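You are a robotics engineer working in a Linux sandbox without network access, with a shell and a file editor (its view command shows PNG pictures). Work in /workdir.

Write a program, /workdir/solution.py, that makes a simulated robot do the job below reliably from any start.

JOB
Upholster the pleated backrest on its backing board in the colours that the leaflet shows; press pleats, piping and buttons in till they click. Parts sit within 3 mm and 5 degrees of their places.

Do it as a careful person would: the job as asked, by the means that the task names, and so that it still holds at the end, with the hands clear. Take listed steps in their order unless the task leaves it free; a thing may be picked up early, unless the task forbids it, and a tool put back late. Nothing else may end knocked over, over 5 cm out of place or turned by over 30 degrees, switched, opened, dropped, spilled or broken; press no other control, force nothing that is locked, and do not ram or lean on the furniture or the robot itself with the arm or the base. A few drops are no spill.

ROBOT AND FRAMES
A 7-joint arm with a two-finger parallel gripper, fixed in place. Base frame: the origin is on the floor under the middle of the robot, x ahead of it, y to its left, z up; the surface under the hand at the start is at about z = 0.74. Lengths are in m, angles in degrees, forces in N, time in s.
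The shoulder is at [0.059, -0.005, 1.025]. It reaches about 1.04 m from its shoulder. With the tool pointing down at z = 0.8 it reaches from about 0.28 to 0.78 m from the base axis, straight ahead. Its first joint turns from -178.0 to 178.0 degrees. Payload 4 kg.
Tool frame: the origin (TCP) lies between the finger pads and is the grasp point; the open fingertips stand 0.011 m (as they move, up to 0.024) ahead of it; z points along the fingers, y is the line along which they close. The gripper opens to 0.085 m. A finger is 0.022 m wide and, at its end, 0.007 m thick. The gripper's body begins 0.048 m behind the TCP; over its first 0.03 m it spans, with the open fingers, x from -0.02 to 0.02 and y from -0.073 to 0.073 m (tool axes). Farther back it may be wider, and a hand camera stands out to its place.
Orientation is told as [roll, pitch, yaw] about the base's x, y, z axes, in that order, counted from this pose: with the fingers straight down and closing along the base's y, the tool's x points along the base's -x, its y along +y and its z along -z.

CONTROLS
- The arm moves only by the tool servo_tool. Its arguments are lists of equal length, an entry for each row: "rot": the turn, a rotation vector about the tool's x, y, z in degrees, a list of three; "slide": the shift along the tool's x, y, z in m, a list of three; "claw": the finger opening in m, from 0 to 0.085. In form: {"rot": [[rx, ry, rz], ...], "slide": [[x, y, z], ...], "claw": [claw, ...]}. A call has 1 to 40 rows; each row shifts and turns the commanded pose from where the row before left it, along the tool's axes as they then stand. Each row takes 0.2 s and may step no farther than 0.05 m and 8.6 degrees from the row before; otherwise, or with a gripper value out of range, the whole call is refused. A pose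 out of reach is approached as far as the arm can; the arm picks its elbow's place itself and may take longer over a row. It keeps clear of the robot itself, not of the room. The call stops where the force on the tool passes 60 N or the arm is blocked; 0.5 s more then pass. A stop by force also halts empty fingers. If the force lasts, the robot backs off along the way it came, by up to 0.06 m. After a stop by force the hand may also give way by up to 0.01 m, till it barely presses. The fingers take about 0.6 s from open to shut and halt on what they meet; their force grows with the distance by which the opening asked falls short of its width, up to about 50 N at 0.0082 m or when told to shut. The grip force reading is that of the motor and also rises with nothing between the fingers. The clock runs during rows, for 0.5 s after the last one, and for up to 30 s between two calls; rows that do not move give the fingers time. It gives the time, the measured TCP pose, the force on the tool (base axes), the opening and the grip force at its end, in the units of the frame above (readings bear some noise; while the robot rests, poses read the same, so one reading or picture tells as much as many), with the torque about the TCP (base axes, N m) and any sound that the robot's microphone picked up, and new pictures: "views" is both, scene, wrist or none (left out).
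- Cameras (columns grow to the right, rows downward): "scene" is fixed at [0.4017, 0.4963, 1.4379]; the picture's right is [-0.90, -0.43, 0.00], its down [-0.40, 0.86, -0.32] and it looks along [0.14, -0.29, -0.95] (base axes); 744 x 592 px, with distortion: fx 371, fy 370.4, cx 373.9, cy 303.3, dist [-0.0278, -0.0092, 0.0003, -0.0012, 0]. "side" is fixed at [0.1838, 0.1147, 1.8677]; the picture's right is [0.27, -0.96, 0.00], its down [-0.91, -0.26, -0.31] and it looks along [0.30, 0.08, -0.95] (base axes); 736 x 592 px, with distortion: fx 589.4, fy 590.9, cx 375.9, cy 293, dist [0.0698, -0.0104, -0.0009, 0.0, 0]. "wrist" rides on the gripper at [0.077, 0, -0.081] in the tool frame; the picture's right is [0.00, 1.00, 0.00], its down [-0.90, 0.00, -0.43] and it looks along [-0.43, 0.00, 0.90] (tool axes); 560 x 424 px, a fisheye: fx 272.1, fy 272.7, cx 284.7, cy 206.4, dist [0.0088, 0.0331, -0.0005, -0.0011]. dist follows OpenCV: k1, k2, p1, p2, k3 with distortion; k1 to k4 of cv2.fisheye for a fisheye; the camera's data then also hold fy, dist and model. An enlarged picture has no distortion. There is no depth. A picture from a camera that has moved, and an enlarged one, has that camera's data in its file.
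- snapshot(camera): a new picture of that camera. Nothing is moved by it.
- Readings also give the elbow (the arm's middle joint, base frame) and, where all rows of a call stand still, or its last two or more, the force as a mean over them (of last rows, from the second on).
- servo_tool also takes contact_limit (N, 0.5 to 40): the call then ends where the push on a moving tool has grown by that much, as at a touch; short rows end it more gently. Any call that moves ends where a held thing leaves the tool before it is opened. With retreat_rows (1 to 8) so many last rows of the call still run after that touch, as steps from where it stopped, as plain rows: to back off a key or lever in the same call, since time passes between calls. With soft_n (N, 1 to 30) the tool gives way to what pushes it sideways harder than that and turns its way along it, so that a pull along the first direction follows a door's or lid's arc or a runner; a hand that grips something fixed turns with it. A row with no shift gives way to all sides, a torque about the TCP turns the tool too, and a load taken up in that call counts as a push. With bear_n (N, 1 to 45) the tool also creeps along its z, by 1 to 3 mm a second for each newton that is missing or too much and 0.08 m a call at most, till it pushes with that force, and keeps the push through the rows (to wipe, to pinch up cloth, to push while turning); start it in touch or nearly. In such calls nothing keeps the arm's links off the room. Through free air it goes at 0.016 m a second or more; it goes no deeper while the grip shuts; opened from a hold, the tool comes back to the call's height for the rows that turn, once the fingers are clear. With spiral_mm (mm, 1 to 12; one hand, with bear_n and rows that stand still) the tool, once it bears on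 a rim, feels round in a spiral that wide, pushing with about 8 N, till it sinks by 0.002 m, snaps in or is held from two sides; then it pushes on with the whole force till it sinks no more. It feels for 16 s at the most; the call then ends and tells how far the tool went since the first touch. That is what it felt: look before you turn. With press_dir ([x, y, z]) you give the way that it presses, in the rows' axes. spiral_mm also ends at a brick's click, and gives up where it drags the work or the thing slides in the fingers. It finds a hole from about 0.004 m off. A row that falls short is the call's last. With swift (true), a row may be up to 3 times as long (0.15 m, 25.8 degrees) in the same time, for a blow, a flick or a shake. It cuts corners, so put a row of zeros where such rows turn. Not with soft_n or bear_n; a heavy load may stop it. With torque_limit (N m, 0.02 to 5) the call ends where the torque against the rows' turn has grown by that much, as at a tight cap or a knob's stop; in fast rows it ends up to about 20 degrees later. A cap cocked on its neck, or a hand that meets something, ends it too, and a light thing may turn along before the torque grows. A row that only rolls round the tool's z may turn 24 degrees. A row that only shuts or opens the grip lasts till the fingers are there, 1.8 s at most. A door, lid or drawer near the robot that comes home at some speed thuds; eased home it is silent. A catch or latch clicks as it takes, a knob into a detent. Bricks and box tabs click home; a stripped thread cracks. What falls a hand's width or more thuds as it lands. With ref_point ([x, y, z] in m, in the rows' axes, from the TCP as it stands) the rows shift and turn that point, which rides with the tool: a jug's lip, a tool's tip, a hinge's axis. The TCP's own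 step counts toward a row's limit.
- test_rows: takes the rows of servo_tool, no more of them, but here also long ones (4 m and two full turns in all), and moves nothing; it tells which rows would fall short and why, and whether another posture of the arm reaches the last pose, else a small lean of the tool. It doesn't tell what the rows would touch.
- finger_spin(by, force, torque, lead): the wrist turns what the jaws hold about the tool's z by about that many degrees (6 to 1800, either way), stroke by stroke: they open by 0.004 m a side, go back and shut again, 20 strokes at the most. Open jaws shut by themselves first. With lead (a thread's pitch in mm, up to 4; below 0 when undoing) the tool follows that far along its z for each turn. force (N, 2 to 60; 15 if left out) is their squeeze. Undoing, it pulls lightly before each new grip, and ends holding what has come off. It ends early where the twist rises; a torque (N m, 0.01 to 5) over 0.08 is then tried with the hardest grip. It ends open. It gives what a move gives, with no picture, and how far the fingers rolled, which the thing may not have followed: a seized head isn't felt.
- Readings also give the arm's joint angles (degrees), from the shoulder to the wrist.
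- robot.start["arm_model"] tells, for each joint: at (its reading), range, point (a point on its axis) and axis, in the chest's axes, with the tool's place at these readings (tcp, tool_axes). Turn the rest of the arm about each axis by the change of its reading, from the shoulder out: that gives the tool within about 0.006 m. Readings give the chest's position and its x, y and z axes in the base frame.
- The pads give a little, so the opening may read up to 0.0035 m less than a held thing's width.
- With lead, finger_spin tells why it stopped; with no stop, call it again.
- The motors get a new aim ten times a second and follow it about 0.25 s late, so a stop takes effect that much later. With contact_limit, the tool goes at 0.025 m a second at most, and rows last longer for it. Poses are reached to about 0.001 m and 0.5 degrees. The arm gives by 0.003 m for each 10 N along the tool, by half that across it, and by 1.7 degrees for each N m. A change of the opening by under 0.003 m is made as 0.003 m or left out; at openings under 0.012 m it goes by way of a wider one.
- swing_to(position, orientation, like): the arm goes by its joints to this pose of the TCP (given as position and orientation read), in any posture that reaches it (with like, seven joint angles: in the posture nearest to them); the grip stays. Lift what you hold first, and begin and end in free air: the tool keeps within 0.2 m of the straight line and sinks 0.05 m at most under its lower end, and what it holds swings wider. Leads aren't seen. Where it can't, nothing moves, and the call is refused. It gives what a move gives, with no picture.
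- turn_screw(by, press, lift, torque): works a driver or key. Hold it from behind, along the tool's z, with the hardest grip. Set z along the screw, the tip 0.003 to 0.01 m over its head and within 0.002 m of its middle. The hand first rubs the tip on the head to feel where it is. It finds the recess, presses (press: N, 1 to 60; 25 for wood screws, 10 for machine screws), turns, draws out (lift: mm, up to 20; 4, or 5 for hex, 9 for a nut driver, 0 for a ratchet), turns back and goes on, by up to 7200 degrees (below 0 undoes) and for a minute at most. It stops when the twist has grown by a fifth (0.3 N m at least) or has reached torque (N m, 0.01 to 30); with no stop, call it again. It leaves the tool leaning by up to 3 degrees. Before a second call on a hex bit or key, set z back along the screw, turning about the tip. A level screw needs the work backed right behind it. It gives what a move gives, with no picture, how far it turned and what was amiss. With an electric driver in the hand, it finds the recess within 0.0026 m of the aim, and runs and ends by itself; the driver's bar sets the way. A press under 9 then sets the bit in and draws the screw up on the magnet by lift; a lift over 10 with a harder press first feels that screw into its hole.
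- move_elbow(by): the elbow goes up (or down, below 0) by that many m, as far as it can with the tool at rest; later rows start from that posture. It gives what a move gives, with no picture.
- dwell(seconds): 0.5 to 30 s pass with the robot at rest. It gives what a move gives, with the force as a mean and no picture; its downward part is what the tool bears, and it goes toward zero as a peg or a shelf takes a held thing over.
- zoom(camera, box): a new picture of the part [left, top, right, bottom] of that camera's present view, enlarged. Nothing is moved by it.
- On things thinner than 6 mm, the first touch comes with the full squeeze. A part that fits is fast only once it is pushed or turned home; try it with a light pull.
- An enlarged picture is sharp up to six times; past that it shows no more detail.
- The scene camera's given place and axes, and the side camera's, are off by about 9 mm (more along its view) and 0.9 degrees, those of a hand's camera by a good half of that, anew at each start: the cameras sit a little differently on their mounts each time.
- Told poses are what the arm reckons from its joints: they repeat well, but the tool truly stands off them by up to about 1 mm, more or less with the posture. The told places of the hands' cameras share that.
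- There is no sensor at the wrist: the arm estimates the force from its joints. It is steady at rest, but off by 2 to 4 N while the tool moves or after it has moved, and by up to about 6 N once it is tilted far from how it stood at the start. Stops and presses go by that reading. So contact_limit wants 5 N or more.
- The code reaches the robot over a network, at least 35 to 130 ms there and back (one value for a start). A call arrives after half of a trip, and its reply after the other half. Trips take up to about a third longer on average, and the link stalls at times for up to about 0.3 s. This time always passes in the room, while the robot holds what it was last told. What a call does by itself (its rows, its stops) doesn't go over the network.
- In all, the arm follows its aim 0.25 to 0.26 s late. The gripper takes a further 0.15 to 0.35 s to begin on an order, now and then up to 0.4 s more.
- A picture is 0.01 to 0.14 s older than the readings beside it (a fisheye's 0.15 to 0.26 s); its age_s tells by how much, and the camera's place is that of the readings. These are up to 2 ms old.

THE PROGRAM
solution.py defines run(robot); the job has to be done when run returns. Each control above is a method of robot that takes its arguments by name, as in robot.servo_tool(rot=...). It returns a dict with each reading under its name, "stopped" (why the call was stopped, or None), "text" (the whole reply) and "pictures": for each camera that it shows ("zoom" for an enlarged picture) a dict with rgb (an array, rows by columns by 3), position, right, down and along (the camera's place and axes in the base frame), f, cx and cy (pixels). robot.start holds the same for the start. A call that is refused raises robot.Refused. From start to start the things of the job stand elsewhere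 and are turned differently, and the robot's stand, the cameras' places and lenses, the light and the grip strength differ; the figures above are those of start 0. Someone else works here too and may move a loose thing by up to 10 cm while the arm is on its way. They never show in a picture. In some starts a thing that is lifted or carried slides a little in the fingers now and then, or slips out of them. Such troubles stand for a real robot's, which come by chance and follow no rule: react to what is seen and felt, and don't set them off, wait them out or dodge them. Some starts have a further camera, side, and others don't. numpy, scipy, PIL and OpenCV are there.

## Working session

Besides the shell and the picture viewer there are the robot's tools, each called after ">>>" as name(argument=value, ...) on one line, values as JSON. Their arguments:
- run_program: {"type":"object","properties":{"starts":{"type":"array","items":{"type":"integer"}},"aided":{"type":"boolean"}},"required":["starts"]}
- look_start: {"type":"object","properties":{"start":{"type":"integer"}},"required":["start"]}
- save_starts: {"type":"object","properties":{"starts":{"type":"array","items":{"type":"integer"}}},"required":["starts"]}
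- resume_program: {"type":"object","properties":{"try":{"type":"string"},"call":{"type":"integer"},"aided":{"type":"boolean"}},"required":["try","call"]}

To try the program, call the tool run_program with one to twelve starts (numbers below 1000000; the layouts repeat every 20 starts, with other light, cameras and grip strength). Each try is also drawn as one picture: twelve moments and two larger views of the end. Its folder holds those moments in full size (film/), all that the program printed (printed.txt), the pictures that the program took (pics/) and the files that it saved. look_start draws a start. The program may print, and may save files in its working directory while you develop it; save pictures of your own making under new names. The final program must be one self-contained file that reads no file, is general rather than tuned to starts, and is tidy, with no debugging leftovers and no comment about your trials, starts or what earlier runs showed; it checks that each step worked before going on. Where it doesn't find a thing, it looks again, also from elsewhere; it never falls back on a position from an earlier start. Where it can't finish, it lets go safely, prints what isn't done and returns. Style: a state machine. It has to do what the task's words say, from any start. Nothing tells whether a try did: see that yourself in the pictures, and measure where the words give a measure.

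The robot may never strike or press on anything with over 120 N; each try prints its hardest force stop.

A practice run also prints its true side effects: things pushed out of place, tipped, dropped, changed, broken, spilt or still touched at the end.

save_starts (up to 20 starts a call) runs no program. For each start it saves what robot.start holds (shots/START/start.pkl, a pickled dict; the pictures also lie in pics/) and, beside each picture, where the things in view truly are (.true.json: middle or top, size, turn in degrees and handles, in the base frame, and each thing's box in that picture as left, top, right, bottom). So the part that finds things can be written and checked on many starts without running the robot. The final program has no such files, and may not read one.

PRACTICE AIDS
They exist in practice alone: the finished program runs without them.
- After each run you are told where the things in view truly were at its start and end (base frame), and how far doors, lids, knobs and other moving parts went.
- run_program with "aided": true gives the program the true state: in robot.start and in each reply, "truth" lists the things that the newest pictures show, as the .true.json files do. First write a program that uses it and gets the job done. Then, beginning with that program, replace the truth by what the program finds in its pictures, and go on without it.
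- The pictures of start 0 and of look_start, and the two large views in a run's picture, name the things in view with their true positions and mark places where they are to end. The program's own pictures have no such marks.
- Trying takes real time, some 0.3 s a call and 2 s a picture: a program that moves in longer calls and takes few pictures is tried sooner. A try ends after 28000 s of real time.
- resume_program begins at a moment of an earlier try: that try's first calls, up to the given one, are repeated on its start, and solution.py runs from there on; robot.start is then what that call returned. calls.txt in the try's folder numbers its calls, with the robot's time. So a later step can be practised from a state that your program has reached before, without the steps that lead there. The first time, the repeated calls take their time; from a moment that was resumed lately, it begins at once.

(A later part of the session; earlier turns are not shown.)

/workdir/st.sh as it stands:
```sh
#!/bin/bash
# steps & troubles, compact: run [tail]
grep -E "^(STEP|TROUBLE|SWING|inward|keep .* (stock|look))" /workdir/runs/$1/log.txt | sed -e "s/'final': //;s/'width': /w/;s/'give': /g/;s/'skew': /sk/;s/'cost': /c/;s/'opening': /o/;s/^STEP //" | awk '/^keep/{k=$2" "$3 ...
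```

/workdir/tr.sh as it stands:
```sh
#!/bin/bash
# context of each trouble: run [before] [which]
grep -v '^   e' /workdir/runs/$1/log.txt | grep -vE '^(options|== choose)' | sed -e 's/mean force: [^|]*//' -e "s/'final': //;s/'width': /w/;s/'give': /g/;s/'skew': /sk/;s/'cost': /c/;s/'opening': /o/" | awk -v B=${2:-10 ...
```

>>> run_program(starts=[34,35,38,39,56,60])

```text
start 34: the program ran to its end; ended at 1059 s after 572 calls; force stops 0; side effects: none; picture: runs/030_start34/film.png
truly, at the start (base frame, m): vinyl bolster middle [0.645, 0.086, 0.76], turned -50.0 degrees; vinyl bolster middle [0.692, -0.003, 0.76], turned -44.0 degrees; vinyl pleat middle [0.284, 0.348, 0.758], turned -33.0 degrees; vinyl pleat middle [0.337, 0.522, 0.758], turned -48.0 degrees; vinyl pleat middle [0.159, 0.477, 0.758], turned -58.0 degrees; vinyl pleat middle [0.392, 0.485, 0.758], turned -45.0 degrees; vinyl pleat middle [0.213, 0.409, 0.758], turned -47.0 degrees; tufting button middle [0.206, 0.636, 0.747], turned 138.0 degrees; tufting button middle [0.42, 0.409, 0.755], turned 94.0 degrees; tufting button middle [0.472, 0.485, 0.747], turned -50.0 degrees; tufting button middle [0.249, 0.564, 0.772], turned -45.0 degrees; tufting button middle [0.466, 0.587, 0.747], turned 64.0 degrees; tufting button middle [0.297, 0.751, 0.743], turned 130.0 degrees; piping strip middle [0.707, -0.079, 0.762], turned -45.0 degrees; piping strip middle [0.884, -0.079, 0.746], turned -56.0 degrees; piping strip middle [0.754, -0.183, 0.746], turned -41.0 degrees
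truly, at the end (base frame, m): vinyl bolster middle [0.437, 0.196, 0.772], turned -135.0 degrees; vinyl bolster middle [0.575, 0.334, 0.772], turned -135.0 degrees; vinyl pleat middle [0.593, 0.178, 0.77], turned -45.0 degrees; vinyl pleat middle [0.549, 0.221, 0.77], turned -45.0 degrees; vinyl pleat middle [0.506, 0.265, 0.77], turned -45.0 degrees; vinyl pleat middle [0.462, 0.309, 0.77], turned -45.0 degrees; vinyl pleat middle [0.418, 0.353, 0.77], turned -45.0 degrees; tufting button middle [0.507, 0.125, 0.774], turned -90.0 degrees; tufting button middle [0.575, 0.335, 0.774], turned -102.0 degrees; tufting button middle [0.436, 0.196, 0.774], turned -90.0 degrees; tufting button middle [0.504, 0.405, 0.774], turned 1.0 degrees; tufting button middle [0.646, 0.264, 0.774], turned -60.0 degrees; tufting button middle [0.366, 0.267, 0.774], turned 159.0 degrees; piping strip middle [0.44, 0.331, 0.769], turned -45.0 degrees; piping strip middle [0.527, 0.243, 0.769], turned -45.0 degrees; piping strip middle [0.484, 0.287, 0.769], turned -45.0 degrees
The leaflet shows: white, teal, blue, teal, white
Setback: the pleat met something on its way in
Setback: the bolster slipped out of the fingers
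The backrest is done.

start 35: the program ran to its end; ended at 1000 s after 511 calls; force stops 0; side effects: none; picture: runs/030_start35/film.png
truly, at the start (base frame, m): vinyl bolster middle [0.554, -0.24, 0.76], turned -89.0 degrees; vinyl bolster middle [0.603, -0.335, 0.76], turned -87.0 degrees; vinyl pleat middle [0.417, 0.168, 0.758], turned 169.0 degrees; vinyl pleat middle [0.684, 0.285, 0.758], turned -87.0 degrees; vinyl pleat middle [0.522, 0.372, 0.758], turned 91.0 degrees; vinyl pleat middle [0.67, 0.216, 0.758], turned -90.0 degrees; vinyl pleat middle [0.502, 0.308, 0.758], turned -90.0 degrees; tufting button middle [0.535, 0.23, 0.747], turned 119.0 degrees; tufting button middle [0.493, 0.435, 0.747], turned -153.0 degrees; tufting button middle [0.561, 0.44, 0.747], turned 54.0 degrees; tufting button middle [0.547, 0.16, 0.748], turned 167.0 degrees; tufting button middle [0.796, 0.433, 0.747], turned 45.0 degrees; tufting button middle [0.619, 0.345, 0.747], turned -124.0 degrees; piping strip middle [0.528, -0.509, 0.746], turned 64.0 degrees; piping strip middle [0.716, -0.53, 0.746], turned 87.0 degrees; piping strip middle [0.404, -0.477, 0.748], turned -166.0 degrees
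truly, at the end (base frame, m): vinyl bolster middle [0.497, -0.021, 0.772], turned 0.0 degrees; vinyl bolster middle [0.693, -0.02, 0.772], turned 180.0 degrees; vinyl pleat middle [0.595, -0.144, 0.77], turned 90.0 degrees; vinyl pleat middle [0.595, -0.082, 0.77], turned -90.0 degrees; vinyl pleat middle [0.595, -0.02, 0.77], turned 90.0 degrees; vinyl pleat middle [0.595, 0.042, 0.77], turned -90.0 degrees; vinyl pleat middle [0.595, 0.104, 0.77], turned -90.0 degrees; tufting button middle [0.693, -0.02, 0.774], turned -109.0 degrees; tufting button middle [0.693, -0.12, 0.774], turned -136.0 degrees; tufting button middle [0.693, 0.08, 0.774], turned 113.0 degrees; tufting button middle [0.497, -0.02, 0.774], turned 52.0 degrees; tufting button middle [0.497, 0.08, 0.774], turned -72.0 degrees; tufting button middle [0.497, -0.12, 0.774], turned -106.0 degrees; piping strip middle [0.595, 0.011, 0.769], turned 90.0 degrees; piping strip middle [0.595, -0.051, 0.769], turned 90.0 degrees; piping strip middle [0.595, -0.113, 0.769], turned 90.0 degrees
The leaflet shows: white, teal, blue, teal, white
The backrest is done.

start 38: the program ran to its end; ended at 1181 s after 635 calls; force stops 0; side effects: none; picture: runs/030_start38/film.png
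truly, at the start (base frame, m): vinyl bolster middle [0.581, 0.167, 0.76], turned -47.0 degrees; vinyl bolster middle [0.649, 0.119, 0.76], turned -49.0 degrees; vinyl pleat middle [0.196, 0.441, 0.758], turned -42.0 degrees; vinyl pleat middle [0.25, 0.616, 0.758], turned -45.0 degrees; vinyl pleat middle [0.061, 0.529, 0.758], turned -55.0 degrees; vinyl pleat middle [0.31, 0.554, 0.758], turned -47.0 degrees; vinyl pleat middle [0.121, 0.46, 0.758], turned -48.0 degrees; tufting button middle [0.398, 0.666, 0.747], turned 147.0 degrees; tufting button middle [0.327, 0.488, 0.747], turned 149.0 degrees; tufting button middle [0.14, 0.603, 0.748], turned -49.0 degrees; tufting button middle [0.198, 0.347, 0.748], turned 86.0 degrees; tufting button middle [0.253, 0.737, 0.748], turned -76.0 degrees; tufting button middle [0.152, 0.707, 0.747], turned 103.0 degrees; piping strip middle [0.636, -0.008, 0.762], turned -45.0 degrees; piping strip middle [0.76, -0.077, 0.746], turned 143.0 degrees; piping strip middle [0.863, 0.066, 0.746], turned 127.0 degrees
truly, at the end (base frame, m): vinyl bolster middle [0.505, 0.405, 0.772], turned -135.0 degrees; vinyl bolster middle [0.366, 0.266, 0.772], turned 45.0 degrees; vinyl pleat middle [0.523, 0.248, 0.77], turned -45.0 degrees; vinyl pleat middle [0.479, 0.292, 0.77], turned -45.0 degrees; vinyl pleat middle [0.435, 0.336, 0.77], turned -45.0 degrees; vinyl pleat middle [0.391, 0.38, 0.77], turned -45.0 degrees; vinyl pleat middle [0.347, 0.424, 0.77], turned -45.0 degrees; tufting button middle [0.575, 0.335, 0.774], turned 121.0 degrees; tufting button middle [0.504, 0.405, 0.774], turned 31.0 degrees; tufting button middle [0.366, 0.267, 0.774], turned -120.0 degrees; tufting button middle [0.433, 0.476, 0.774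], turned -143.0 degrees; tufting button middle [0.436, 0.196, 0.774], turned -76.0 degrees; tufting button middle [0.295, 0.337, 0.774], turned 148.0 degrees; piping strip middle [0.369, 0.402, 0.769], turned -45.0 degrees; piping strip middle [0.457, 0.314, 0.769], turned 135.0 degrees; piping strip middle [0.501, 0.27, 0.769], turned 135.0 degrees
The leaflet shows: white, teal, blue, teal, white
Setback: the strip slipped out of the fingers
The backrest is done.

start 39: the program ran to its end; ended at 1015 s after 529 calls; force stops 0; side effects: none; picture: runs/030_start39/film.png
truly, at the start (base frame, m): vinyl bolster middle [0.156, -0.498, 0.76], turned -138.0 degrees; vinyl bolster middle [0.091, -0.564, 0.76], turned -137.0 degrees; vinyl pleat middle [0.423, -0.114, 0.758], turned -134.0 degrees; vinyl pleat middle [0.596, -0.19, 0.758], turned -134.0 degrees; vinyl pleat middle [0.534, 0.009, 0.758], turned -139.0 degrees; vinyl pleat middle [0.537, -0.225, 0.758], turned -136.0 degrees; vinyl pleat middle [0.491, -0.059, 0.758], turned -131.0 degrees; tufting button middle [0.711, -0.07, 0.747], turned 47.0 degrees; tufting button middle [0.786, -0.162, 0.747], turned -51.0 degrees; tufting button middle [0.81, -0.188, 0.747], turned 76.0 degrees; tufting button middle [0.423, -0.215, 0.754], turned -6.0 degrees; tufting button middle [0.64, -0.32, 0.748], turned -119.0 degrees; tufting button middle [0.629, -0.145, 0.748], turned 108.0 degrees; piping strip middle [-0.008, -0.566, 0.762], turned -135.0 degrees; piping strip middle [0.22, -0.716, 0.746], turned 136.0 degrees; piping strip middle [0.027, -0.765, 0.746], turned -97.0 degrees
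truly, at the end (base frame, m): vinyl bolster middle [0.405, -0.433, 0.772], turned -45.0 degrees; vinyl bolster middle [0.267, -0.294, 0.772], turned 135.0 degrees; vinyl pleat middle [0.248, -0.452, 0.77], turned -135.0 degrees; vinyl pleat middle [0.292, -0.408, 0.77], turned -135.0 degrees; vinyl pleat middle [0.336, -0.364, 0.77], turned -135.0 degrees; vinyl pleat middle [0.38, -0.32, 0.77], turned -135.0 degrees; vinyl pleat middle [0.424, -0.276, 0.77], turned -135.0 degrees; tufting button middle [0.196, -0.366, 0.774], turned 20.0 degrees; tufting button middle [0.267, -0.295, 0.774], turned -29.0 degrees; tufting button middle [0.337, -0.224, 0.774], turned 27.0 degrees; tufting button middle [0.476, -0.363, 0.774], turned 22.0 degrees; tufting button middle [0.334, -0.504, 0.774], turned -145.0 degrees; tufting button middle [0.405, -0.433, 0.774], turned 54.0 degrees; piping strip middle [0.402, -0.298, 0.769], turned -135.0 degrees; piping strip middle [0.358, -0.342, 0.769], turned 45.0 degrees; piping strip middle [0.27, -0.43, 0.769], turned 45.0 degrees
The leaflet shows: white, teal, blue, teal, white
Setback: the fingers met something on their way to a button
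The backrest is done.

start 56: the program ran to its end; ended at 1029 s after 546 calls; force stops 0; side effects: none; picture: runs/030_start56/film.png
truly, at the start (base frame, m): vinyl bolster middle [0.644, 0.085, 0.76], turned -45.0 degrees; vinyl bolster middle [0.748, 0.06, 0.76], turned -45.0 degrees; vinyl pleat middle [0.263, 0.372, 0.758], turned -48.0 degrees; vinyl pleat middle [0.355, 0.558, 0.758], turned -42.0 degrees; vinyl pleat middle [0.136, 0.497, 0.758], turned 178.0 degrees; vinyl pleat middle [0.387, 0.493, 0.758], turned -45.0 degrees; vinyl pleat middle [0.187, 0.39, 0.758], turned -44.0 degrees; tufting button middle [0.246, 0.685, 0.747], turned 169.0 degrees; tufting button middle [0.32, 0.681, 0.747], turned 172.0 degrees; tufting button middle [0.18, 0.621, 0.747], turned 151.0 degrees; tufting button middle [0.424, 0.43, 0.753], turned -179.0 degrees; tufting button middle [0.231, 0.543, 0.748], turned 145.0 degrees; tufting button middle [0.313, 0.627, 0.772], turned -45.0 degrees; piping strip middle [0.82, -0.168, 0.746], turned 140.0 degrees; piping strip middle [0.829, 0.043, 0.762], turned -45.0 degrees; piping strip middle [0.738, -0.11, 0.762], turned -45.0 degrees
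truly, at the end (base frame, m): vinyl bolster middle [0.575, 0.335, 0.772], turned -135.0 degrees; vinyl bolster middle [0.436, 0.196, 0.772], turned -135.0 degrees; vinyl pleat middle [0.418, 0.353, 0.77], turned -45.0 degrees; vinyl pleat middle [0.549, 0.221, 0.77], turned -45.0 degrees; vinyl pleat middle [0.506, 0.265, 0.77], turned 135.0 degrees; vinyl pleat middle [0.462, 0.309, 0.77], turned -45.0 degrees; vinyl pleat middle [0.593, 0.178, 0.77], turned -45.0 degrees; tufting button middle [0.366, 0.267, 0.774], turned 127.0 degrees; tufting button middle [0.507, 0.125, 0.774], turned 140.0 degrees; tufting button middle [0.436, 0.196, 0.774], turned -90.0 degrees; tufting button middle [0.575, 0.335, 0.774], turned -122.0 degrees; tufting button middle [0.646, 0.264, 0.774], turned -145.0 degrees; tufting button middle [0.504, 0.405, 0.774], turned -37.0 degrees; piping strip middle [0.527, 0.243, 0.769], turned 135.0 degrees; piping strip middle [0.484, 0.287, 0.769], turned -45.0 degrees; piping strip middle [0.44, 0.331, 0.769], turned -45.0 degrees
The leaflet shows: white, teal, blue, teal, white
Setback: the strip did not go home
The backrest is done.

start 60: the program ran to its end; ended at 1417 s after 694 calls; force stops 0; side effects: none; picture: runs/030_start60/film.png
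truly, at the start (base frame, m): vinyl bolster middle [0.716, -0.005, 0.76], turned -44.0 degrees; vinyl bolster middle [0.788, -0.038, 0.76], turned -45.0 degrees; vinyl pleat middle [0.325, 0.224, 0.758], turned -143.0 degrees; vinyl pleat middle [0.406, 0.471, 0.758], turned -45.0 degrees; vinyl pleat middle [0.206, 0.375, 0.758], turned -49.0 degrees; vinyl pleat middle [0.428, 0.363, 0.758], turned -46.0 degrees; vinyl pleat middle [0.282, 0.347, 0.758], turned -45.0 degrees; tufting button middle [0.456, 0.334, 0.747], turned 148.0 degrees; tufting button middle [0.206, 0.47, 0.747], turned 173.0 degrees; tufting button middle [0.271, 0.578, 0.744], turned -156.0 degrees; tufting button middle [0.243, 0.51, 0.747], turned 124.0 degrees; tufting button middle [0.375, 0.635, 0.748], turned 152.0 degrees; tufting button middle [0.426, 0.559, 0.747], turned -24.0 degrees; piping strip middle [0.861, -0.25, 0.746], turned 127.0 degrees; piping strip middle [0.829, -0.065, 0.749], turned 135.0 degrees; piping strip middle [0.809, -0.181, 0.762], turned -45.0 degrees
truly, at the end (base frame, m): vinyl bolster middle [0.507, 0.125, 0.772], turned -135.0 degrees; vinyl bolster middle [0.646, 0.264, 0.772], turned 45.0 degrees; vinyl pleat middle [0.664, 0.107, 0.77], turned 135.0 degrees; vinyl pleat middle [0.532, 0.238, 0.77], turned -45.0 degrees; vinyl pleat middle [0.576, 0.195, 0.77], turned -45.0 degrees; vinyl pleat middle [0.62, 0.151, 0.77], turned -45.0 degrees; vinyl pleat middle [0.489, 0.282, 0.77], turned -45.0 degrees; tufting button middle [0.436, 0.196, 0.774], turned 79.0 degrees; tufting button middle [0.575, 0.335, 0.774], turned 154.0 degrees; tufting button middle [0.716, 0.193, 0.774], turned -180.0 degrees; tufting button middle [0.646, 0.264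, 0.774], turned 137.0 degrees; tufting button middle [0.578, 0.055, 0.774], turned 15.0 degrees; tufting button middle [0.507, 0.125, 0.774], turned 49.0 degrees; piping strip middle [0.554, 0.216, 0.769], turned 135.0 degrees; piping strip middle [0.642, 0.129, 0.769], turned 135.0 degrees; piping strip middle [0.51, 0.26, 0.769], turned -45.0 degrees
The leaflet shows: white, teal, blue, teal, white
Setback: the fingers did not close on the strip
Setback: the fingers did not close on the strip
Setback: the arm found no way to a pose
Setback: the hand cannot get at a strip
The backrest is done.
```

```bash
cd /workdir && ./tr.sh 030_start34 14 0 190; ./tr.sh 030_start56 22 0 190; for s in 34 35 38 39 56 60; do echo $s; grep -E "^(straighten|pressed)" runs/030_start$s/log.txt | head -12 | tr '\n' ';'; echo; done
```

```text
--- 1
== grip
   > t101.0 [0.391, 0.4833, 0.8119] [0.0, -0.1, -135.1] F[-0.7, 1.6, -0.4] gap 0.0544 q[53, 50, -5, 73, 4, 57, -14] 
   > t103.2 [0.3911, 0.484, 0.7758] [0.0, -0.1, -135.1] F[-0.3, 0.8, 0.6] gap 0.0544 q[53, 54, -5, 74, 5, 53, -14] 
   > t105.0 [0.391, 0.4841, 0.776] [-0.2, -0.1, -135.0] F[-1.1, 1.7, 0.5] gap 0.0461 q[53, 54, -5, 74, 4, 53, -14] 
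   > t106.7 [0.3908, 0.4841, 0.8317] [-0.2, -0.1, -135.1] F[-0.5, 1.1, -1.4] gap 0.0461 q[53, 49, -5, 72, 4, 59, -13] 
keep 8 hand 106.7
in hand pleat [[[0.389, 0.088, -0.136], [0.0, -0.0, -0.4], [20.2, 1.0]], [[0.412, 0.109, -0.468], [-0.1, 0.4, -0.6], [21.0, 1.0]]]
== carry
   > t109.2 [0.4607, 0.3087, 0.8277] [0.2, -0.2, -135.5] F[-0.6, 0.5, -1.9] gap 0.0461 q[34, 40, -6, 91, 5, 49, 2] 
keep 9 hand 109.2
in hand pleat [[[-0.276, 0.164, 0.166], [0.2, -0.2, 0.2], [22.1, 1.0]], [[-0.342, 0.269, 0.844], [-0.8, -0.7, 0.2], [22.8, 1.0]]]
== insert
   > t110.8 [0.4613, 0.3092, 0.8123] [0.2, -0.2, -135.5] F[-1.0, 1.3, 0.6] gap 0.0347 q[34, 42, -6, 92, 6, 47, 2] stopped in row 4: the held thing left the tool; the commanded pose is now th
   > t111.6 [0.4611, 0.3096, 0.8132] [0.2, -0.3, -135.5] F[-1.2, 1.3, 0.6] gap 0.0 q[34, 42, -6, 92, 6, 47, 2] stopped in row 2: touch'
TROUBLE the pleat met something on its way in
--- 2
keep 46 done 547.0
STEP 8 place bolster [0.644, 0.086, 0.76] {w0.05, g0.005, True, sk0, c0.0, o0.064} [0.0, 0.0, -1.0]
== look
   > t554.6 [0.6113, 0.0279, 0.8681] [17.1, 11.8, -86.4] F[0.5, 0.4, -0.7] gap 0.0851 q[-36, 46, -52, 98, 38, 37, 63] 
   > t556.9 [0.6111, 0.028, 0.8681] [17.1, 11.8, -86.5] F[1.1, 1.3, -0.1] gap 0.0851 q[-20, 37, -24, 98, 1, 31, 94] 
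   > t559.5 [0.6432, 0.0867, 0.8472] [0.0, 0.1, -140.2] F[0.9, 0.1, -1.1] gap 0.0851 q[10, 48, 4, 70, -3, 62, 34] 
keep 47 look 559.5
refit bolster [0.019, -0.795, 0.045] up [0.0, -0.001, 1.0] z 0.7601 [[27.95, 1.0], [26.65, 1.0]]
STEP 8 place bolster [0.644, 0.085, 0.76] {w0.05, g0.005, True, sk0, c0.0, o0.064} [0.0, 0.0, -1.0]
== grip
   > t561.8 [0.6435, 0.0853, 0.8091] [0.0, 0.1, -140.2] F[1.2, 0.3, -0.2] gap 0.064 q[10, 51, 5, 72, -4, 57, 35] 
   > t563.4 [0.6435, 0.0854, 0.7872] [0.0, 0.1, -140.2] F[1.1, 0.7, -0.5] gap 0.064 q[10, 52, 4, 73, -4, 54, 35] 
   > t565.2 [0.6434, 0.0854, 0.7871] [0.0, 0.1, -140.2] F[-0.1, 0.3, -0.3] gap 0.0499 q[10, 52, 4, 73, -4, 54, 35] 
   > t566.8 [0.6435, 0.0855, 0.8426] [0.0, 0.2, -140.2] F[0.3, -0.1, -0.3] gap 0.0317 q[10, 48, 4, 71, -4, 61, 34] stopped in row 6: the held thing left the tool; the commanded pose is now t
TROUBLE the bolster slipped out of the fingers
--- 1
== carry
   > t295.7 [0.486, 0.2908, 0.8476] [0.0, 14.9, -135.0] F[0.1, -0.3, -0.3] gap 0.0129 q[30, 33, -4, 105, -2, 28, 14] 
keep 31 hand 295.7
in hand strip [[[0.151, 0.171, 0.011], [1.0, 0.0, 0.1], [15.0, 0.8]], [[0.248, 0.158, -0.058], [1.2, 0.4, 0.2], [14.8, 0.8]]]
== insert
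   > t297.5 [0.4852, 0.2908, 0.8483] [1.4, 15.2, -134.7] F[-0.5, -0.6, -0.2] gap 0.0129 q[32, 32, -2, 106, -1, 27, 13] 
   > t299.7 [0.4857, 0.2911, 0.8117] [1.4, 15.2, -134.6] F[-0.6, -1.9, 5.2] gap 0.0129 q[31, 36, -2, 107, -1, 21, 13] 
   > t301.6 [0.4861, 0.2907, 0.8127] [1.4, 15.2, -134.6] F[1.1, -1.5, 2.7] gap 0.0209 q[31, 36, -2, 107, -1, 21, 13] 
   > t302.9 [0.4853, 0.2908, 0.8551] [1.4, 15.2, -134.7] F[0.1, -0.8, -1.1] gap 0.0209 q[31, 32, -2, 105, -1, 28, 12] 
== seat
   > t304.7 [0.5551, 0.3589, 0.8295] [0.2, 0.1, -134.9] F[-1.5, -0.9, -0.5] gap 0.0 q[36, 52, 0, 65, 0, 62, 9] 
   > t306.3 [0.5551, 0.3587, 0.8039] [0.2, 0.1, -134.9] F[-0.4, 0.0, 1.0] gap 0.0 q[36, 54, 0, 67, 0, 59, 9] 
   > t307.9 [0.5393, 0.3429, 0.8048] [-0.3, 0.0, -134.9] F[1.4, 0.6, 0.1] gap 0.0 q[35, 51, 0, 72, 0, 56, 10] 
   > t308.9 [0.5415, 0.3443, 0.8294] [-0.2, 0.0, -134.9] F[0.3, 0.3, -1.5] gap 0.0 q[35, 50, -1, 71, 0, 60, 10] 
== press
   > t310.3 [0.4835, 0.2881, 0.8269] [-0.2, 0.0, -134.9] F[-0.1, 1.2, 0.4] gap 0.0 q[33, 41, -1, 90, 1, 49, 10] 
   > t312.0 [0.4837, 0.2875, 0.8118] [-0.2, 0.0, -134.9] F[-0.8, -0.7, 0.6] gap 0.0 q[33, 42, -1, 91, 1, 47, 10] stopped in row 5: touch'
   > t329.1 [0.4811, 0.2895, 0.8118] [0.3, 0.2, -135.1] F[0.4, -4.7, 7.5] gap 0.0 q[34, 42, -1, 91, 1, 46, 10] | the tool went since the first touch: [-0.0032, 0.0018, 0.0002]
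   > t330.7 [0.4831, 0.2888, 0.811] [0.4, 1.1, -135.1] F[-9.4, -12.0, 39.7] gap 0.0 q[34, 42, -1, 92, 1, 45, 10] 
   > t332.5 [0.4831, 0.289, 0.8109] [0.5, 1.4, -135.1] F[-11.5, -14.1, 50.6] gap 0.0 q[34, 42, -1, 92, 1, 44, 10] 
pressed 3.0832 2.1832 0
   > t333.4 [0.48, 0.2904, 0.8278] [0.1, 0.0, -134.9] F[-0.2, 0.3, -1.0] gap 0.0 q[34, 41, -1, 90, 1, 49, 10] 
TROUBLE the strip did not go home
34
pressed 1.3832 0.1832 1;straighten 0.0128;pressed 1.5832 0.0832 1;straighten 0.0128;pressed 1.5832 0.2832 1;straighten 0.0128;pressed 1.6832 0.0832 1;pressed 0.0832 -0.0168 0;pressed 0.0832 -0.0168 0;pressed 0.0832 -0.0168 0;pressed -0.1168 -0.2168 0;pressed 1.5832 -0.2168 1;
35
pressed 1.6832 0.2832 1;straighten 0.0129;pressed 1.4832 0.3832 1;straighten 0.0129;pressed 1.4832 0.2832 1;straighten 0.0133;pressed 1.5832 0.1832 1;pressed 0.2832 0.1832 0;pressed 0.4832 0.3832 0;pressed 0.1832 0.0832 0;pressed 0.3832 0.2832 0;pressed 1.7832 -0.0168 1;
38
pressed 1.6832 0.4832 1;pressed 5.6832 0.3832 1;straighten 0.0129;pressed 1.5832 0.2832 1;straighten 0.0129;pressed 1.7832 0.2832 1;pressed 0.6832 0.4832 0;pressed 0.3832 0.2832 0;pressed 0.1832 0.0832 0;pressed 0.0832 -0.0168 0;pressed 1.6832 0.3832 1;pressed 1.7832 0.1832 1;
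39
pressed 1.6832 0.0832 1;straighten 0.0127;pressed 1.6832 0.2832 1;straighten 0.0133;pressed 1.3832 0.1832 1;straighten 0.0127;pressed 1.5832 0.3832 1;pressed 0.3832 0.1832 0;pressed 0.2832 0.1832 0;pressed 0.2832 0.2832 0;pressed 0.3832 0.1832 0;pressed 1.6832 0.2832 1;
56
pressed 1.3832 -0.0168 1;pressed 3.0832 2.1832 0;pressed 1.3832 -0.0168 1;straighten 0.0129;pressed 1.2832 0.0832 1;straighten 0.0133;pressed 1.4832 0.0832 1;pressed 0.1832 0.0832 0;pressed -0.2168 -0.3168 0;pressed 0.2832 0.0832 0;pressed 0.0832 0.0832 0;pressed 1.2832 -0.1168 1;
60
pressed 1.6832 0.2832 1;straighten 0.0129;pressed 1.5832 0.2832 1;straighten 0.0129;pressed 1.5832 0.1832 1;straighten 0.0129;pressed 1.6832 0.2832 1;pressed 0.4832 0.3832 0;pressed 0.3832 0.2832 0;pressed 0.0832 -0.0168 0;pressed 0.1832 0.0832 0;pressed 1.5832 0.2832 1;
```

View /workdir/runs/030_start60/film.png

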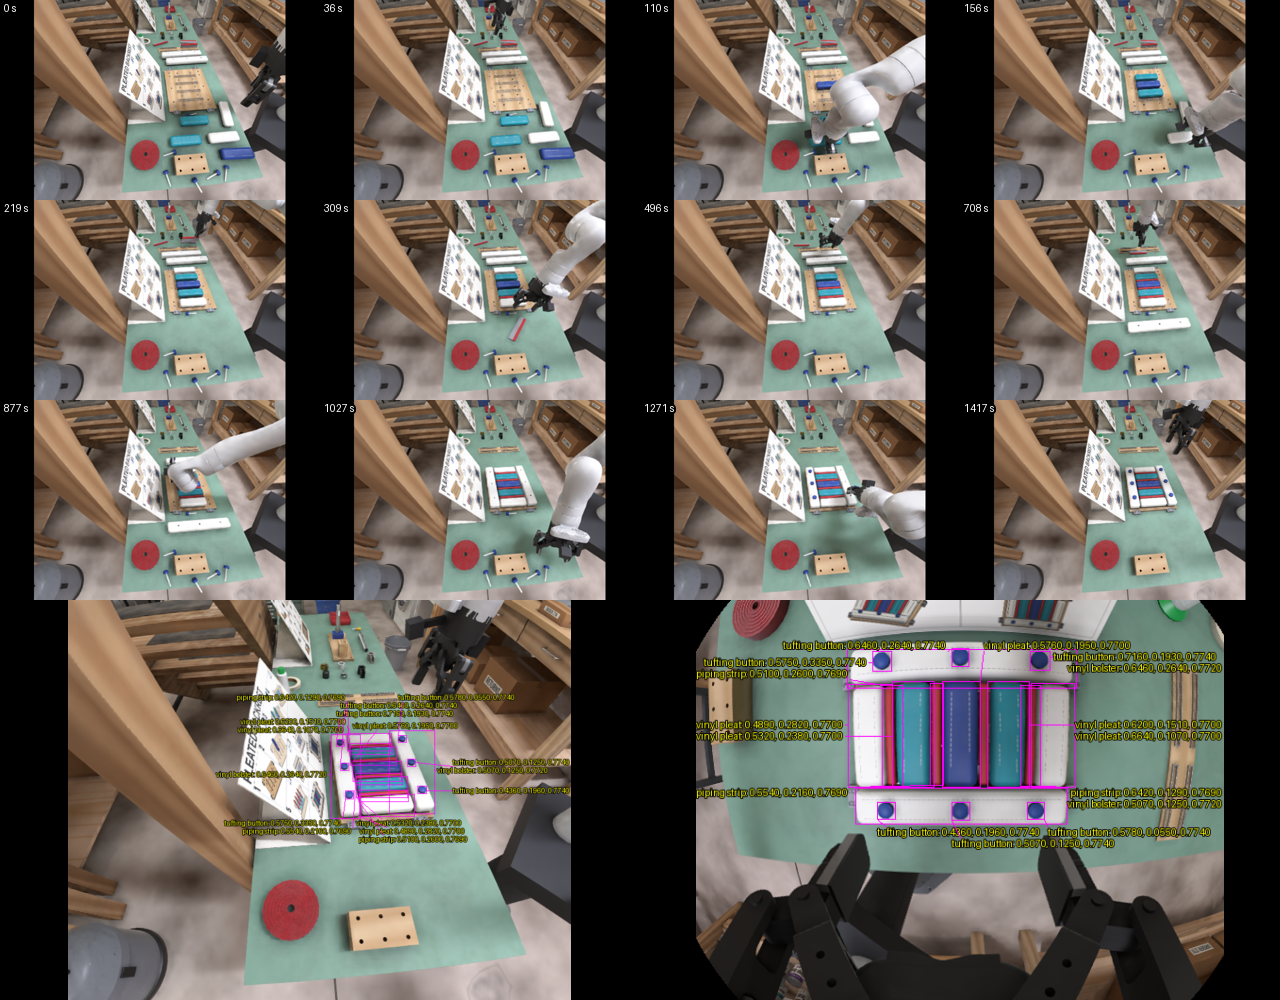

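```bash
cd /workdir && ./st.sh 030_start60 70 | sed -n 6,50p; ./tr.sh 030_start60 12 0 190
```

```text
13 place pleat [0.326, 0.224, 0.758] {w0.046, g0.009, True, sk0, c0.0, o0.06} [0.0, 0.0, -1.0] @19 look 180.7
12 place strip [0.809, -0.181, 0.762] {w0.013, g0.002, True, sk0, c0.7, o0.027} [0.183, 0.183, -0.966] @23 look 211.4
SWING True 0.208
11 park strip [0.862, -0.251, 0.746] {w0.0328, g0.0035, False, sk-15, c2.3314, o0.0528} [0.463, 0.188, -0.866] @27 look 257.5
SWING True 0.2076
11 place strip [0.395, 0.379, 0.746] {w0.0328, g0.0035, True, sk0, c0.3407, o0.0468} [0.0, 0.0, -1.0] @29 look 315.0
SWING True 0.0404
10 push strip [1.0, -0.1, 0.7] {} [0.84, -0.118, -0.53] @33 look 396.2
10 place strip [1.002, -0.058, 0.746] {w0.0324, g0.0035, True, sk0, c5.4276, o0.0354} [0.625, 0.346, -0.7] @34 look 437.4
TROUBLE the fingers did not close on the strip
35 stock 468.2
10 park strip [1.008, -0.064, 0.746] {w0.0328, g0.0035, False, sk-15, c4.7727, o0.0528} [0.736, 0.36, -0.574] @36 look 498.2
10 park strip [1.008, -0.065, 0.745] {w0.0328, g0.0035, False, sk-15, c4.7384, o0.0498} [0.736, 0.359, -0.574] @37 look 511.9
10 place strip [0.328, 0.408, 0.746] {w0.0328, g0.0035, True, sk0, c0.3376, o0.0468} [0.0, 0.0, -1.0] @39 look 540.0
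SWING True 0.1252
9 park bolster [0.788, -0.039, 0.76] {w0.0495, g0.005, np.False_, sk0, c0.2498, o0.0635} [0.098, -0.099, -0.99] @43 look 608.5
9 place strip [0.829, -0.066, 0.75] {w0.0328, g0.0035, True, sk0, c0.7786, o0.0468} [0.194, -0.196, -0.961] @45 look 640.7
SWING True 0.2458
TROUBLE the fingers did not close on the strip
46 stock 686.6
9 place strip [0.832, -0.064, 0.75] {w0.0327, g0.0035, True, sk0, c0.8247, o0.0467} [0.194, -0.195, -0.961] @47 look 709.6
SWING True 0.3919
TROUBLE the arm found no way to a pose
SWING True 0.3934
50 stock 768.1
TROUBLE the hand cannot get at a strip
51 stock 810.8
9 park strip [0.832, -0.064, 0.748] {w0.0329, g0.0035, np.False_, sk0, c1.9818, o0.0409} [0.439, 0.268, -0.858] @52 look 834.6
9 place strip [0.538, -0.006, 0.746] {w0.0328, g0.0035, True, sk0, c0.3063, o0.0468} [0.0, 0.0, -1.0] @54 look 861.6
SWING True 0.1275
8 place bolster [0.399, 0.37, 0.76] {w0.05, g0.005, True, sk0, c0.0, o0.064} [0.0, 0.0, -1.0] @58 look 936.4
7 place bolster [0.716, -0.006, 0.76] {w0.05, g0.005, True, sk0, c0.0, o0.064} [0.0, 0.0, -1.0] @62 look 974.7
6 place button [0.216, 0.45, 0.751] {w0.022, g0.0055, True, sk0, c0.9875, o0.036} [-0.354, 0.392, -0.849] @66 look 1027.0
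inward 11 [0.055, -0.055, 0.0]
5 park button [0.234, 0.49, 0.751] {w0.022, g0.0055, False, sk0, c0.0, o0.036} [0.0, 0.0, -1.0] @70 look 1075.2
inward 11 [0.035, -0.055, 0.0]
5 place button [0.359, 0.398, 0.751] {w0.022, g0.0055, True, sk0, c0.0, o0.036} [-0.387, 0.53, -0.755] @72 look 1111.3
4 park button [0.293, 0.573, 0.752] {w0.022, g0.0055, False, sk-15, c1.1417, o0.036} [0.292, -0.179, -0.94] @76 look 1151.3
inward 29 [0.01, -0.145, 0.0]
4 place button [0.388, 0.372, 0.751] {w0.022, g0.0055, True, sk0, c0.0, o0.036} [-0.62, 0.214, -0.755] @78 look 1189.1
3 park button [0.477, 0.346, 0.751] {w0.022, g0.0055, False, sk0, c2.0072, o0.027} [0.156, -0.134, -0.979] @82 look 1226.0
3 place button [0.43, 0.361, 0.751] {w0.022, g0.0055, True, sk0, c0.1344, o0.036} [-0.47, -0.171, -0.866] @84 look 1257.1
2 park button [0.415, 0.54, 0.751] {w0.006, g0.0025, False, sk-15, c1.9144, o0.026} [0.0, 0.0, -1.0] @88 look 1293.8
2 place button [0.424, 0.345, 0.751] {w0.022, g0.0055, True, sk0, c0.1344, o0.036} [-0.223, 0.447, -0.866] @90 look 1320.8
1 park button [0.395, 0.624, 0.752] {w0.012, g0.0015, False, sk0, c2.5, o0.026} [0.0, 0.0, -1.0] @94 look 1355.6
--- 1
   > t426.3 [0.542, 0.1592, 1.0546] [-0.1, 0.2, 146.8] F[1.7, -0.5, 0.2] gap 0.0 q[25, 28, 11, 69, -5, 84, -47] 
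   > t430.1 [0.5414, 0.1592, 1.0521] [0.0, -0.1, -148.5] F[0.6, -0.4, 1.7] gap 0.0 q[18, 28, -1, 69, 0, 84, 13] 
   > t433.7 [0.9293, -0.0653, 0.8452] [20.9, 24.3, -148.7] F[1.9, 1.1, -1.5] gap 0.0848 q[-2, 72, 3, 27, 2, 50, 28] 
   > t435.9 [0.9226, -0.1051, 0.8079] [-0.1, 45.2, -157.7] F[2.4, 2.5, -0.6] gap 0.0848 q[-24, 74, -25, 42, -12, 32, 55] 
   > t437.4 [0.922, -0.1048, 0.8076] [-0.1, 45.2, -157.7] F[1.6, 2.1, -1.8] gap 0.0848 q[-20, 73, -14, 42, -29, 34, 62] 
keep 34 look 437.4
refit strip [-17.4, 7.0, 0.4] up [-0.036, -0.998, 0.045] z 0.746 [[32.0761, 0.7721], [41.4152, 0.9681]]
STEP 10 place strip [1.002, -0.058, 0.746] {w0.0324, g0.0035, True, sk0, c5.4276, o0.0354} [0.625, 0.346, -0.7]
== grip
   > t440.4 [0.9448, -0.097, 0.8195] [10.9, 44.5, -135.5] F[-0.2, 2.3, -0.9] gap 0.0353 q[-19, 80, -15, 22, -25, 49, 72] 
   > t443.2 [0.945, -0.0976, 0.7692] [10.8, 44.6, -135.6] F[2.5, 2.7, -0.2] gap 0.0353 q[-19, 85, -16, 21, -25, 46, 75] 
   > t444.3 [0.9464, -0.099, 0.7738] [11.7, 44.7, -135.0] F[1.7, 3.1, 2.1] gap 0.0137 q[-19, 84, -16, 21, -25, 46, 75] 
TROUBLE the fingers did not close on the strip
--- 2
   > t637.9 [0.8013, 0.0118, 0.8458] [-11.5, 25.1, 91.9] F[-1.9, -0.7, -2.0] gap 0.0851 q[17, 66, 19, 39, 10, 68, -99] 
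   > t640.7 [0.8101, -0.0696, 0.8296] [-8.4, -14.7, 46.6] F[1.3, 0.8, 0.4] gap 0.0851 q[-6, 62, 7, 46, -16, 58, -119] 
keep 45 look 640.7
refit strip [-0.224, 0.002, -0.182] up [-0.008, -0.988, -0.156] z 0.7496 [[41.5551, 0.8968], [38.7249, 0.8595]]
STEP 9 place strip [0.829, -0.066, 0.75] {w0.0328, g0.0035, True, sk0, c0.7786, o0.0468} [0.194, -0.196, -0.961]
== grip
SWING True 0.2458
   > t644.9 [0.5414, 0.1602, 1.0513] [0.1, 0.0, 46.4] F[0.3, 1.1, 2.1] gap 0.0851 q[24, 28, 11, 69, -5, 84, -148] 
   > t654.5 [0.5414, 0.1594, 1.0521] [0.0, -0.2, -135.3] F[0.6, -2.3, 3.3] gap 0.0851 q[18, 28, -1, 69, 0, 84, 26] 
   > t658.0 [0.7817, -0.1065, 0.8203] [16.0, 0.2, -135.2] F[0.3, -1.3, 1.1] gap 0.0473 q[-2, 61, 4, 50, 8, 57, 46] 
   > t660.8 [0.7812, -0.1059, 0.77] [16.0, 0.2, -135.2] F[-1.0, -0.1, 0.6] gap 0.0473 q[-2, 64, 5, 52, 8, 52, 44] 
   > t662.4 [0.7782, -0.0949, 0.7746] [15.2, 0.2, -134.9] F[-13.5, 9.0, 10.0] gap 0.0137 q[-2, 64, 4, 52, 8, 53, 45] 
TROUBLE the fingers did not close on the strip
--- 3
   > t715.1 [0.7839, -0.1044, 0.7695] [-15.8, 0.0, 45.0] F[1.1, -1.3, 3.2] gap 0.0465 q[6, 66, 27, 51, -18, 54, -123] 
   > t716.8 [0.7836, -0.1035, 0.7696] [-15.9, 0.0, 45.0] F[-0.6, -0.2, 3.8] gap 0.0333 q[6, 66, 28, 51, -18, 54, -123] 
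   > t718.6 [0.784, -0.1045, 0.8251] [-16.1, 0.1, 45.0] F[0.2, 0.2, -1.0] gap 0.0333 q[6, 62, 28, 49, -17, 59, -123] 
keep 48 hand 718.6
in hand strip [[[-0.347, 0.355, 0.148], [-2.4, -0.1, 0.7], [13.3, 0.7]], [[-1.4, 0.2, 4.9], [-4.1, 3.0, 0.9], [15.6, 0.8]]]
== carry
   > t722.4 [0.5771, 0.0517, 0.825] [54.6, -1.2, 44.5] F[1.1, 5.2, 4.5] gap 0.0333 q[-9, 77, 7, 34, -37, 115, -123] 
keep 49 hand 722.4
in hand strip [[[0.071, 0.141, 0.176], [-2.5, -0.1, -0.1], [13.3, 0.7]], [[2.2, -0.3, 6.2], [-3.0, 7.6, 0.5], [15.9, 0.8]]]
== insert
SWING True 0.3919
   > t725.4 [0.5778, 0.0508, 0.9234] [54.4, -1.2, 44.2] F[1.3, 2.4, 2.4] gap 0.0333 q[-21, 76, -51, 31, 5, 118, -147] out of reach, approached as far as the arm can: row 3 (row 3: joint 6 at
TROUBLE the arm found no way to a pose
--- 4
   > t748.4 [0.7768, 0.0522, 0.9862] [0.2, 12.6, -134.7] F[-0.5, -0.6, 2.0] gap 0.0851 q[-5, 60, -27, 24, 16, 89, 39] 
   > t750.5 [0.8583, -0.0657, 0.9789] [16.4, 25.3, -127.8] F[0.6, 0.6, -1.5] gap 0.0851 q[-18, 58, -30, 36, 15, 61, 52] 
   > t751.9 [0.8584, -0.0655, 0.9793] [16.3, 25.2, -127.8] F[2.4, -0.7, -1.0] gap 0.0851 q[-15, 57, -17, 36, 2, 61, 56] 
   > t753.9 [0.808, -0.1875, 0.982] [13.5, 20.3, -130.0] F[1.3, 0.8, -1.8] gap 0.0851 q[-24, 57, -17, 33, 2, 71, 64] 
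   > t756.2 [0.7141, -0.0309, 0.9863] [-0.1, 12.5, -135.1] F[-0.5, 0.8, -1.4] gap 0.0851 q[-14, 46, -16, 50, 2, 76, 48] 
   > t758.9 [0.4913, 0.1293, 0.9856] [-0.1, 12.5, -135.1] F[1.6, 0.4, 1.7] gap 0.0851 q[-4, 17, -20, 101, -1, 52, 30] 
   > t761.0 [0.4018, 0.2552, 0.9862] [-0.1, 12.6, -135.1] F[1.1, 1.3, 0.4] gap 0.0851 q[16, 13, -24, 106, 5, 49, 4] 
   > t763.7 [0.1602, 0.4057, 0.9862] [-0.2, 12.6, -135.1] F[2.1, 0.4, 0.5] gap 0.0851 q[55, 14, -33, 106, 20, 54, -52] 
   > t766.2 [0.3589, 0.5273, 0.986] [-0.1, 12.5, -135.1] F[-1.3, -0.3, 1.3] gap 0.0851 q[47, 38, -28, 70, 24, 66, -32] 
   > t768.1 [0.4646, 0.4457, 0.9865] [0.1, 12.5, -135.0] F[0.6, 2.1, 1.6] gap 0.0851 q[32, 37, -29, 72, 21, 64, -17] 
stock [['hw', [76, 413, 13], 1.0], ['rw', [-15, -408, -9], 0.83], ['bw', [-1, 251, 8], 1.0], ['bw', [-42, -239, 8], 0.98], ['sr', [-1, -363, -6], 0.79], ['bb', [-33, 453, -1], 1.0], ['bb', [
keep 50 stock 768.1
TROUBLE the hand cannot get at a strip
```

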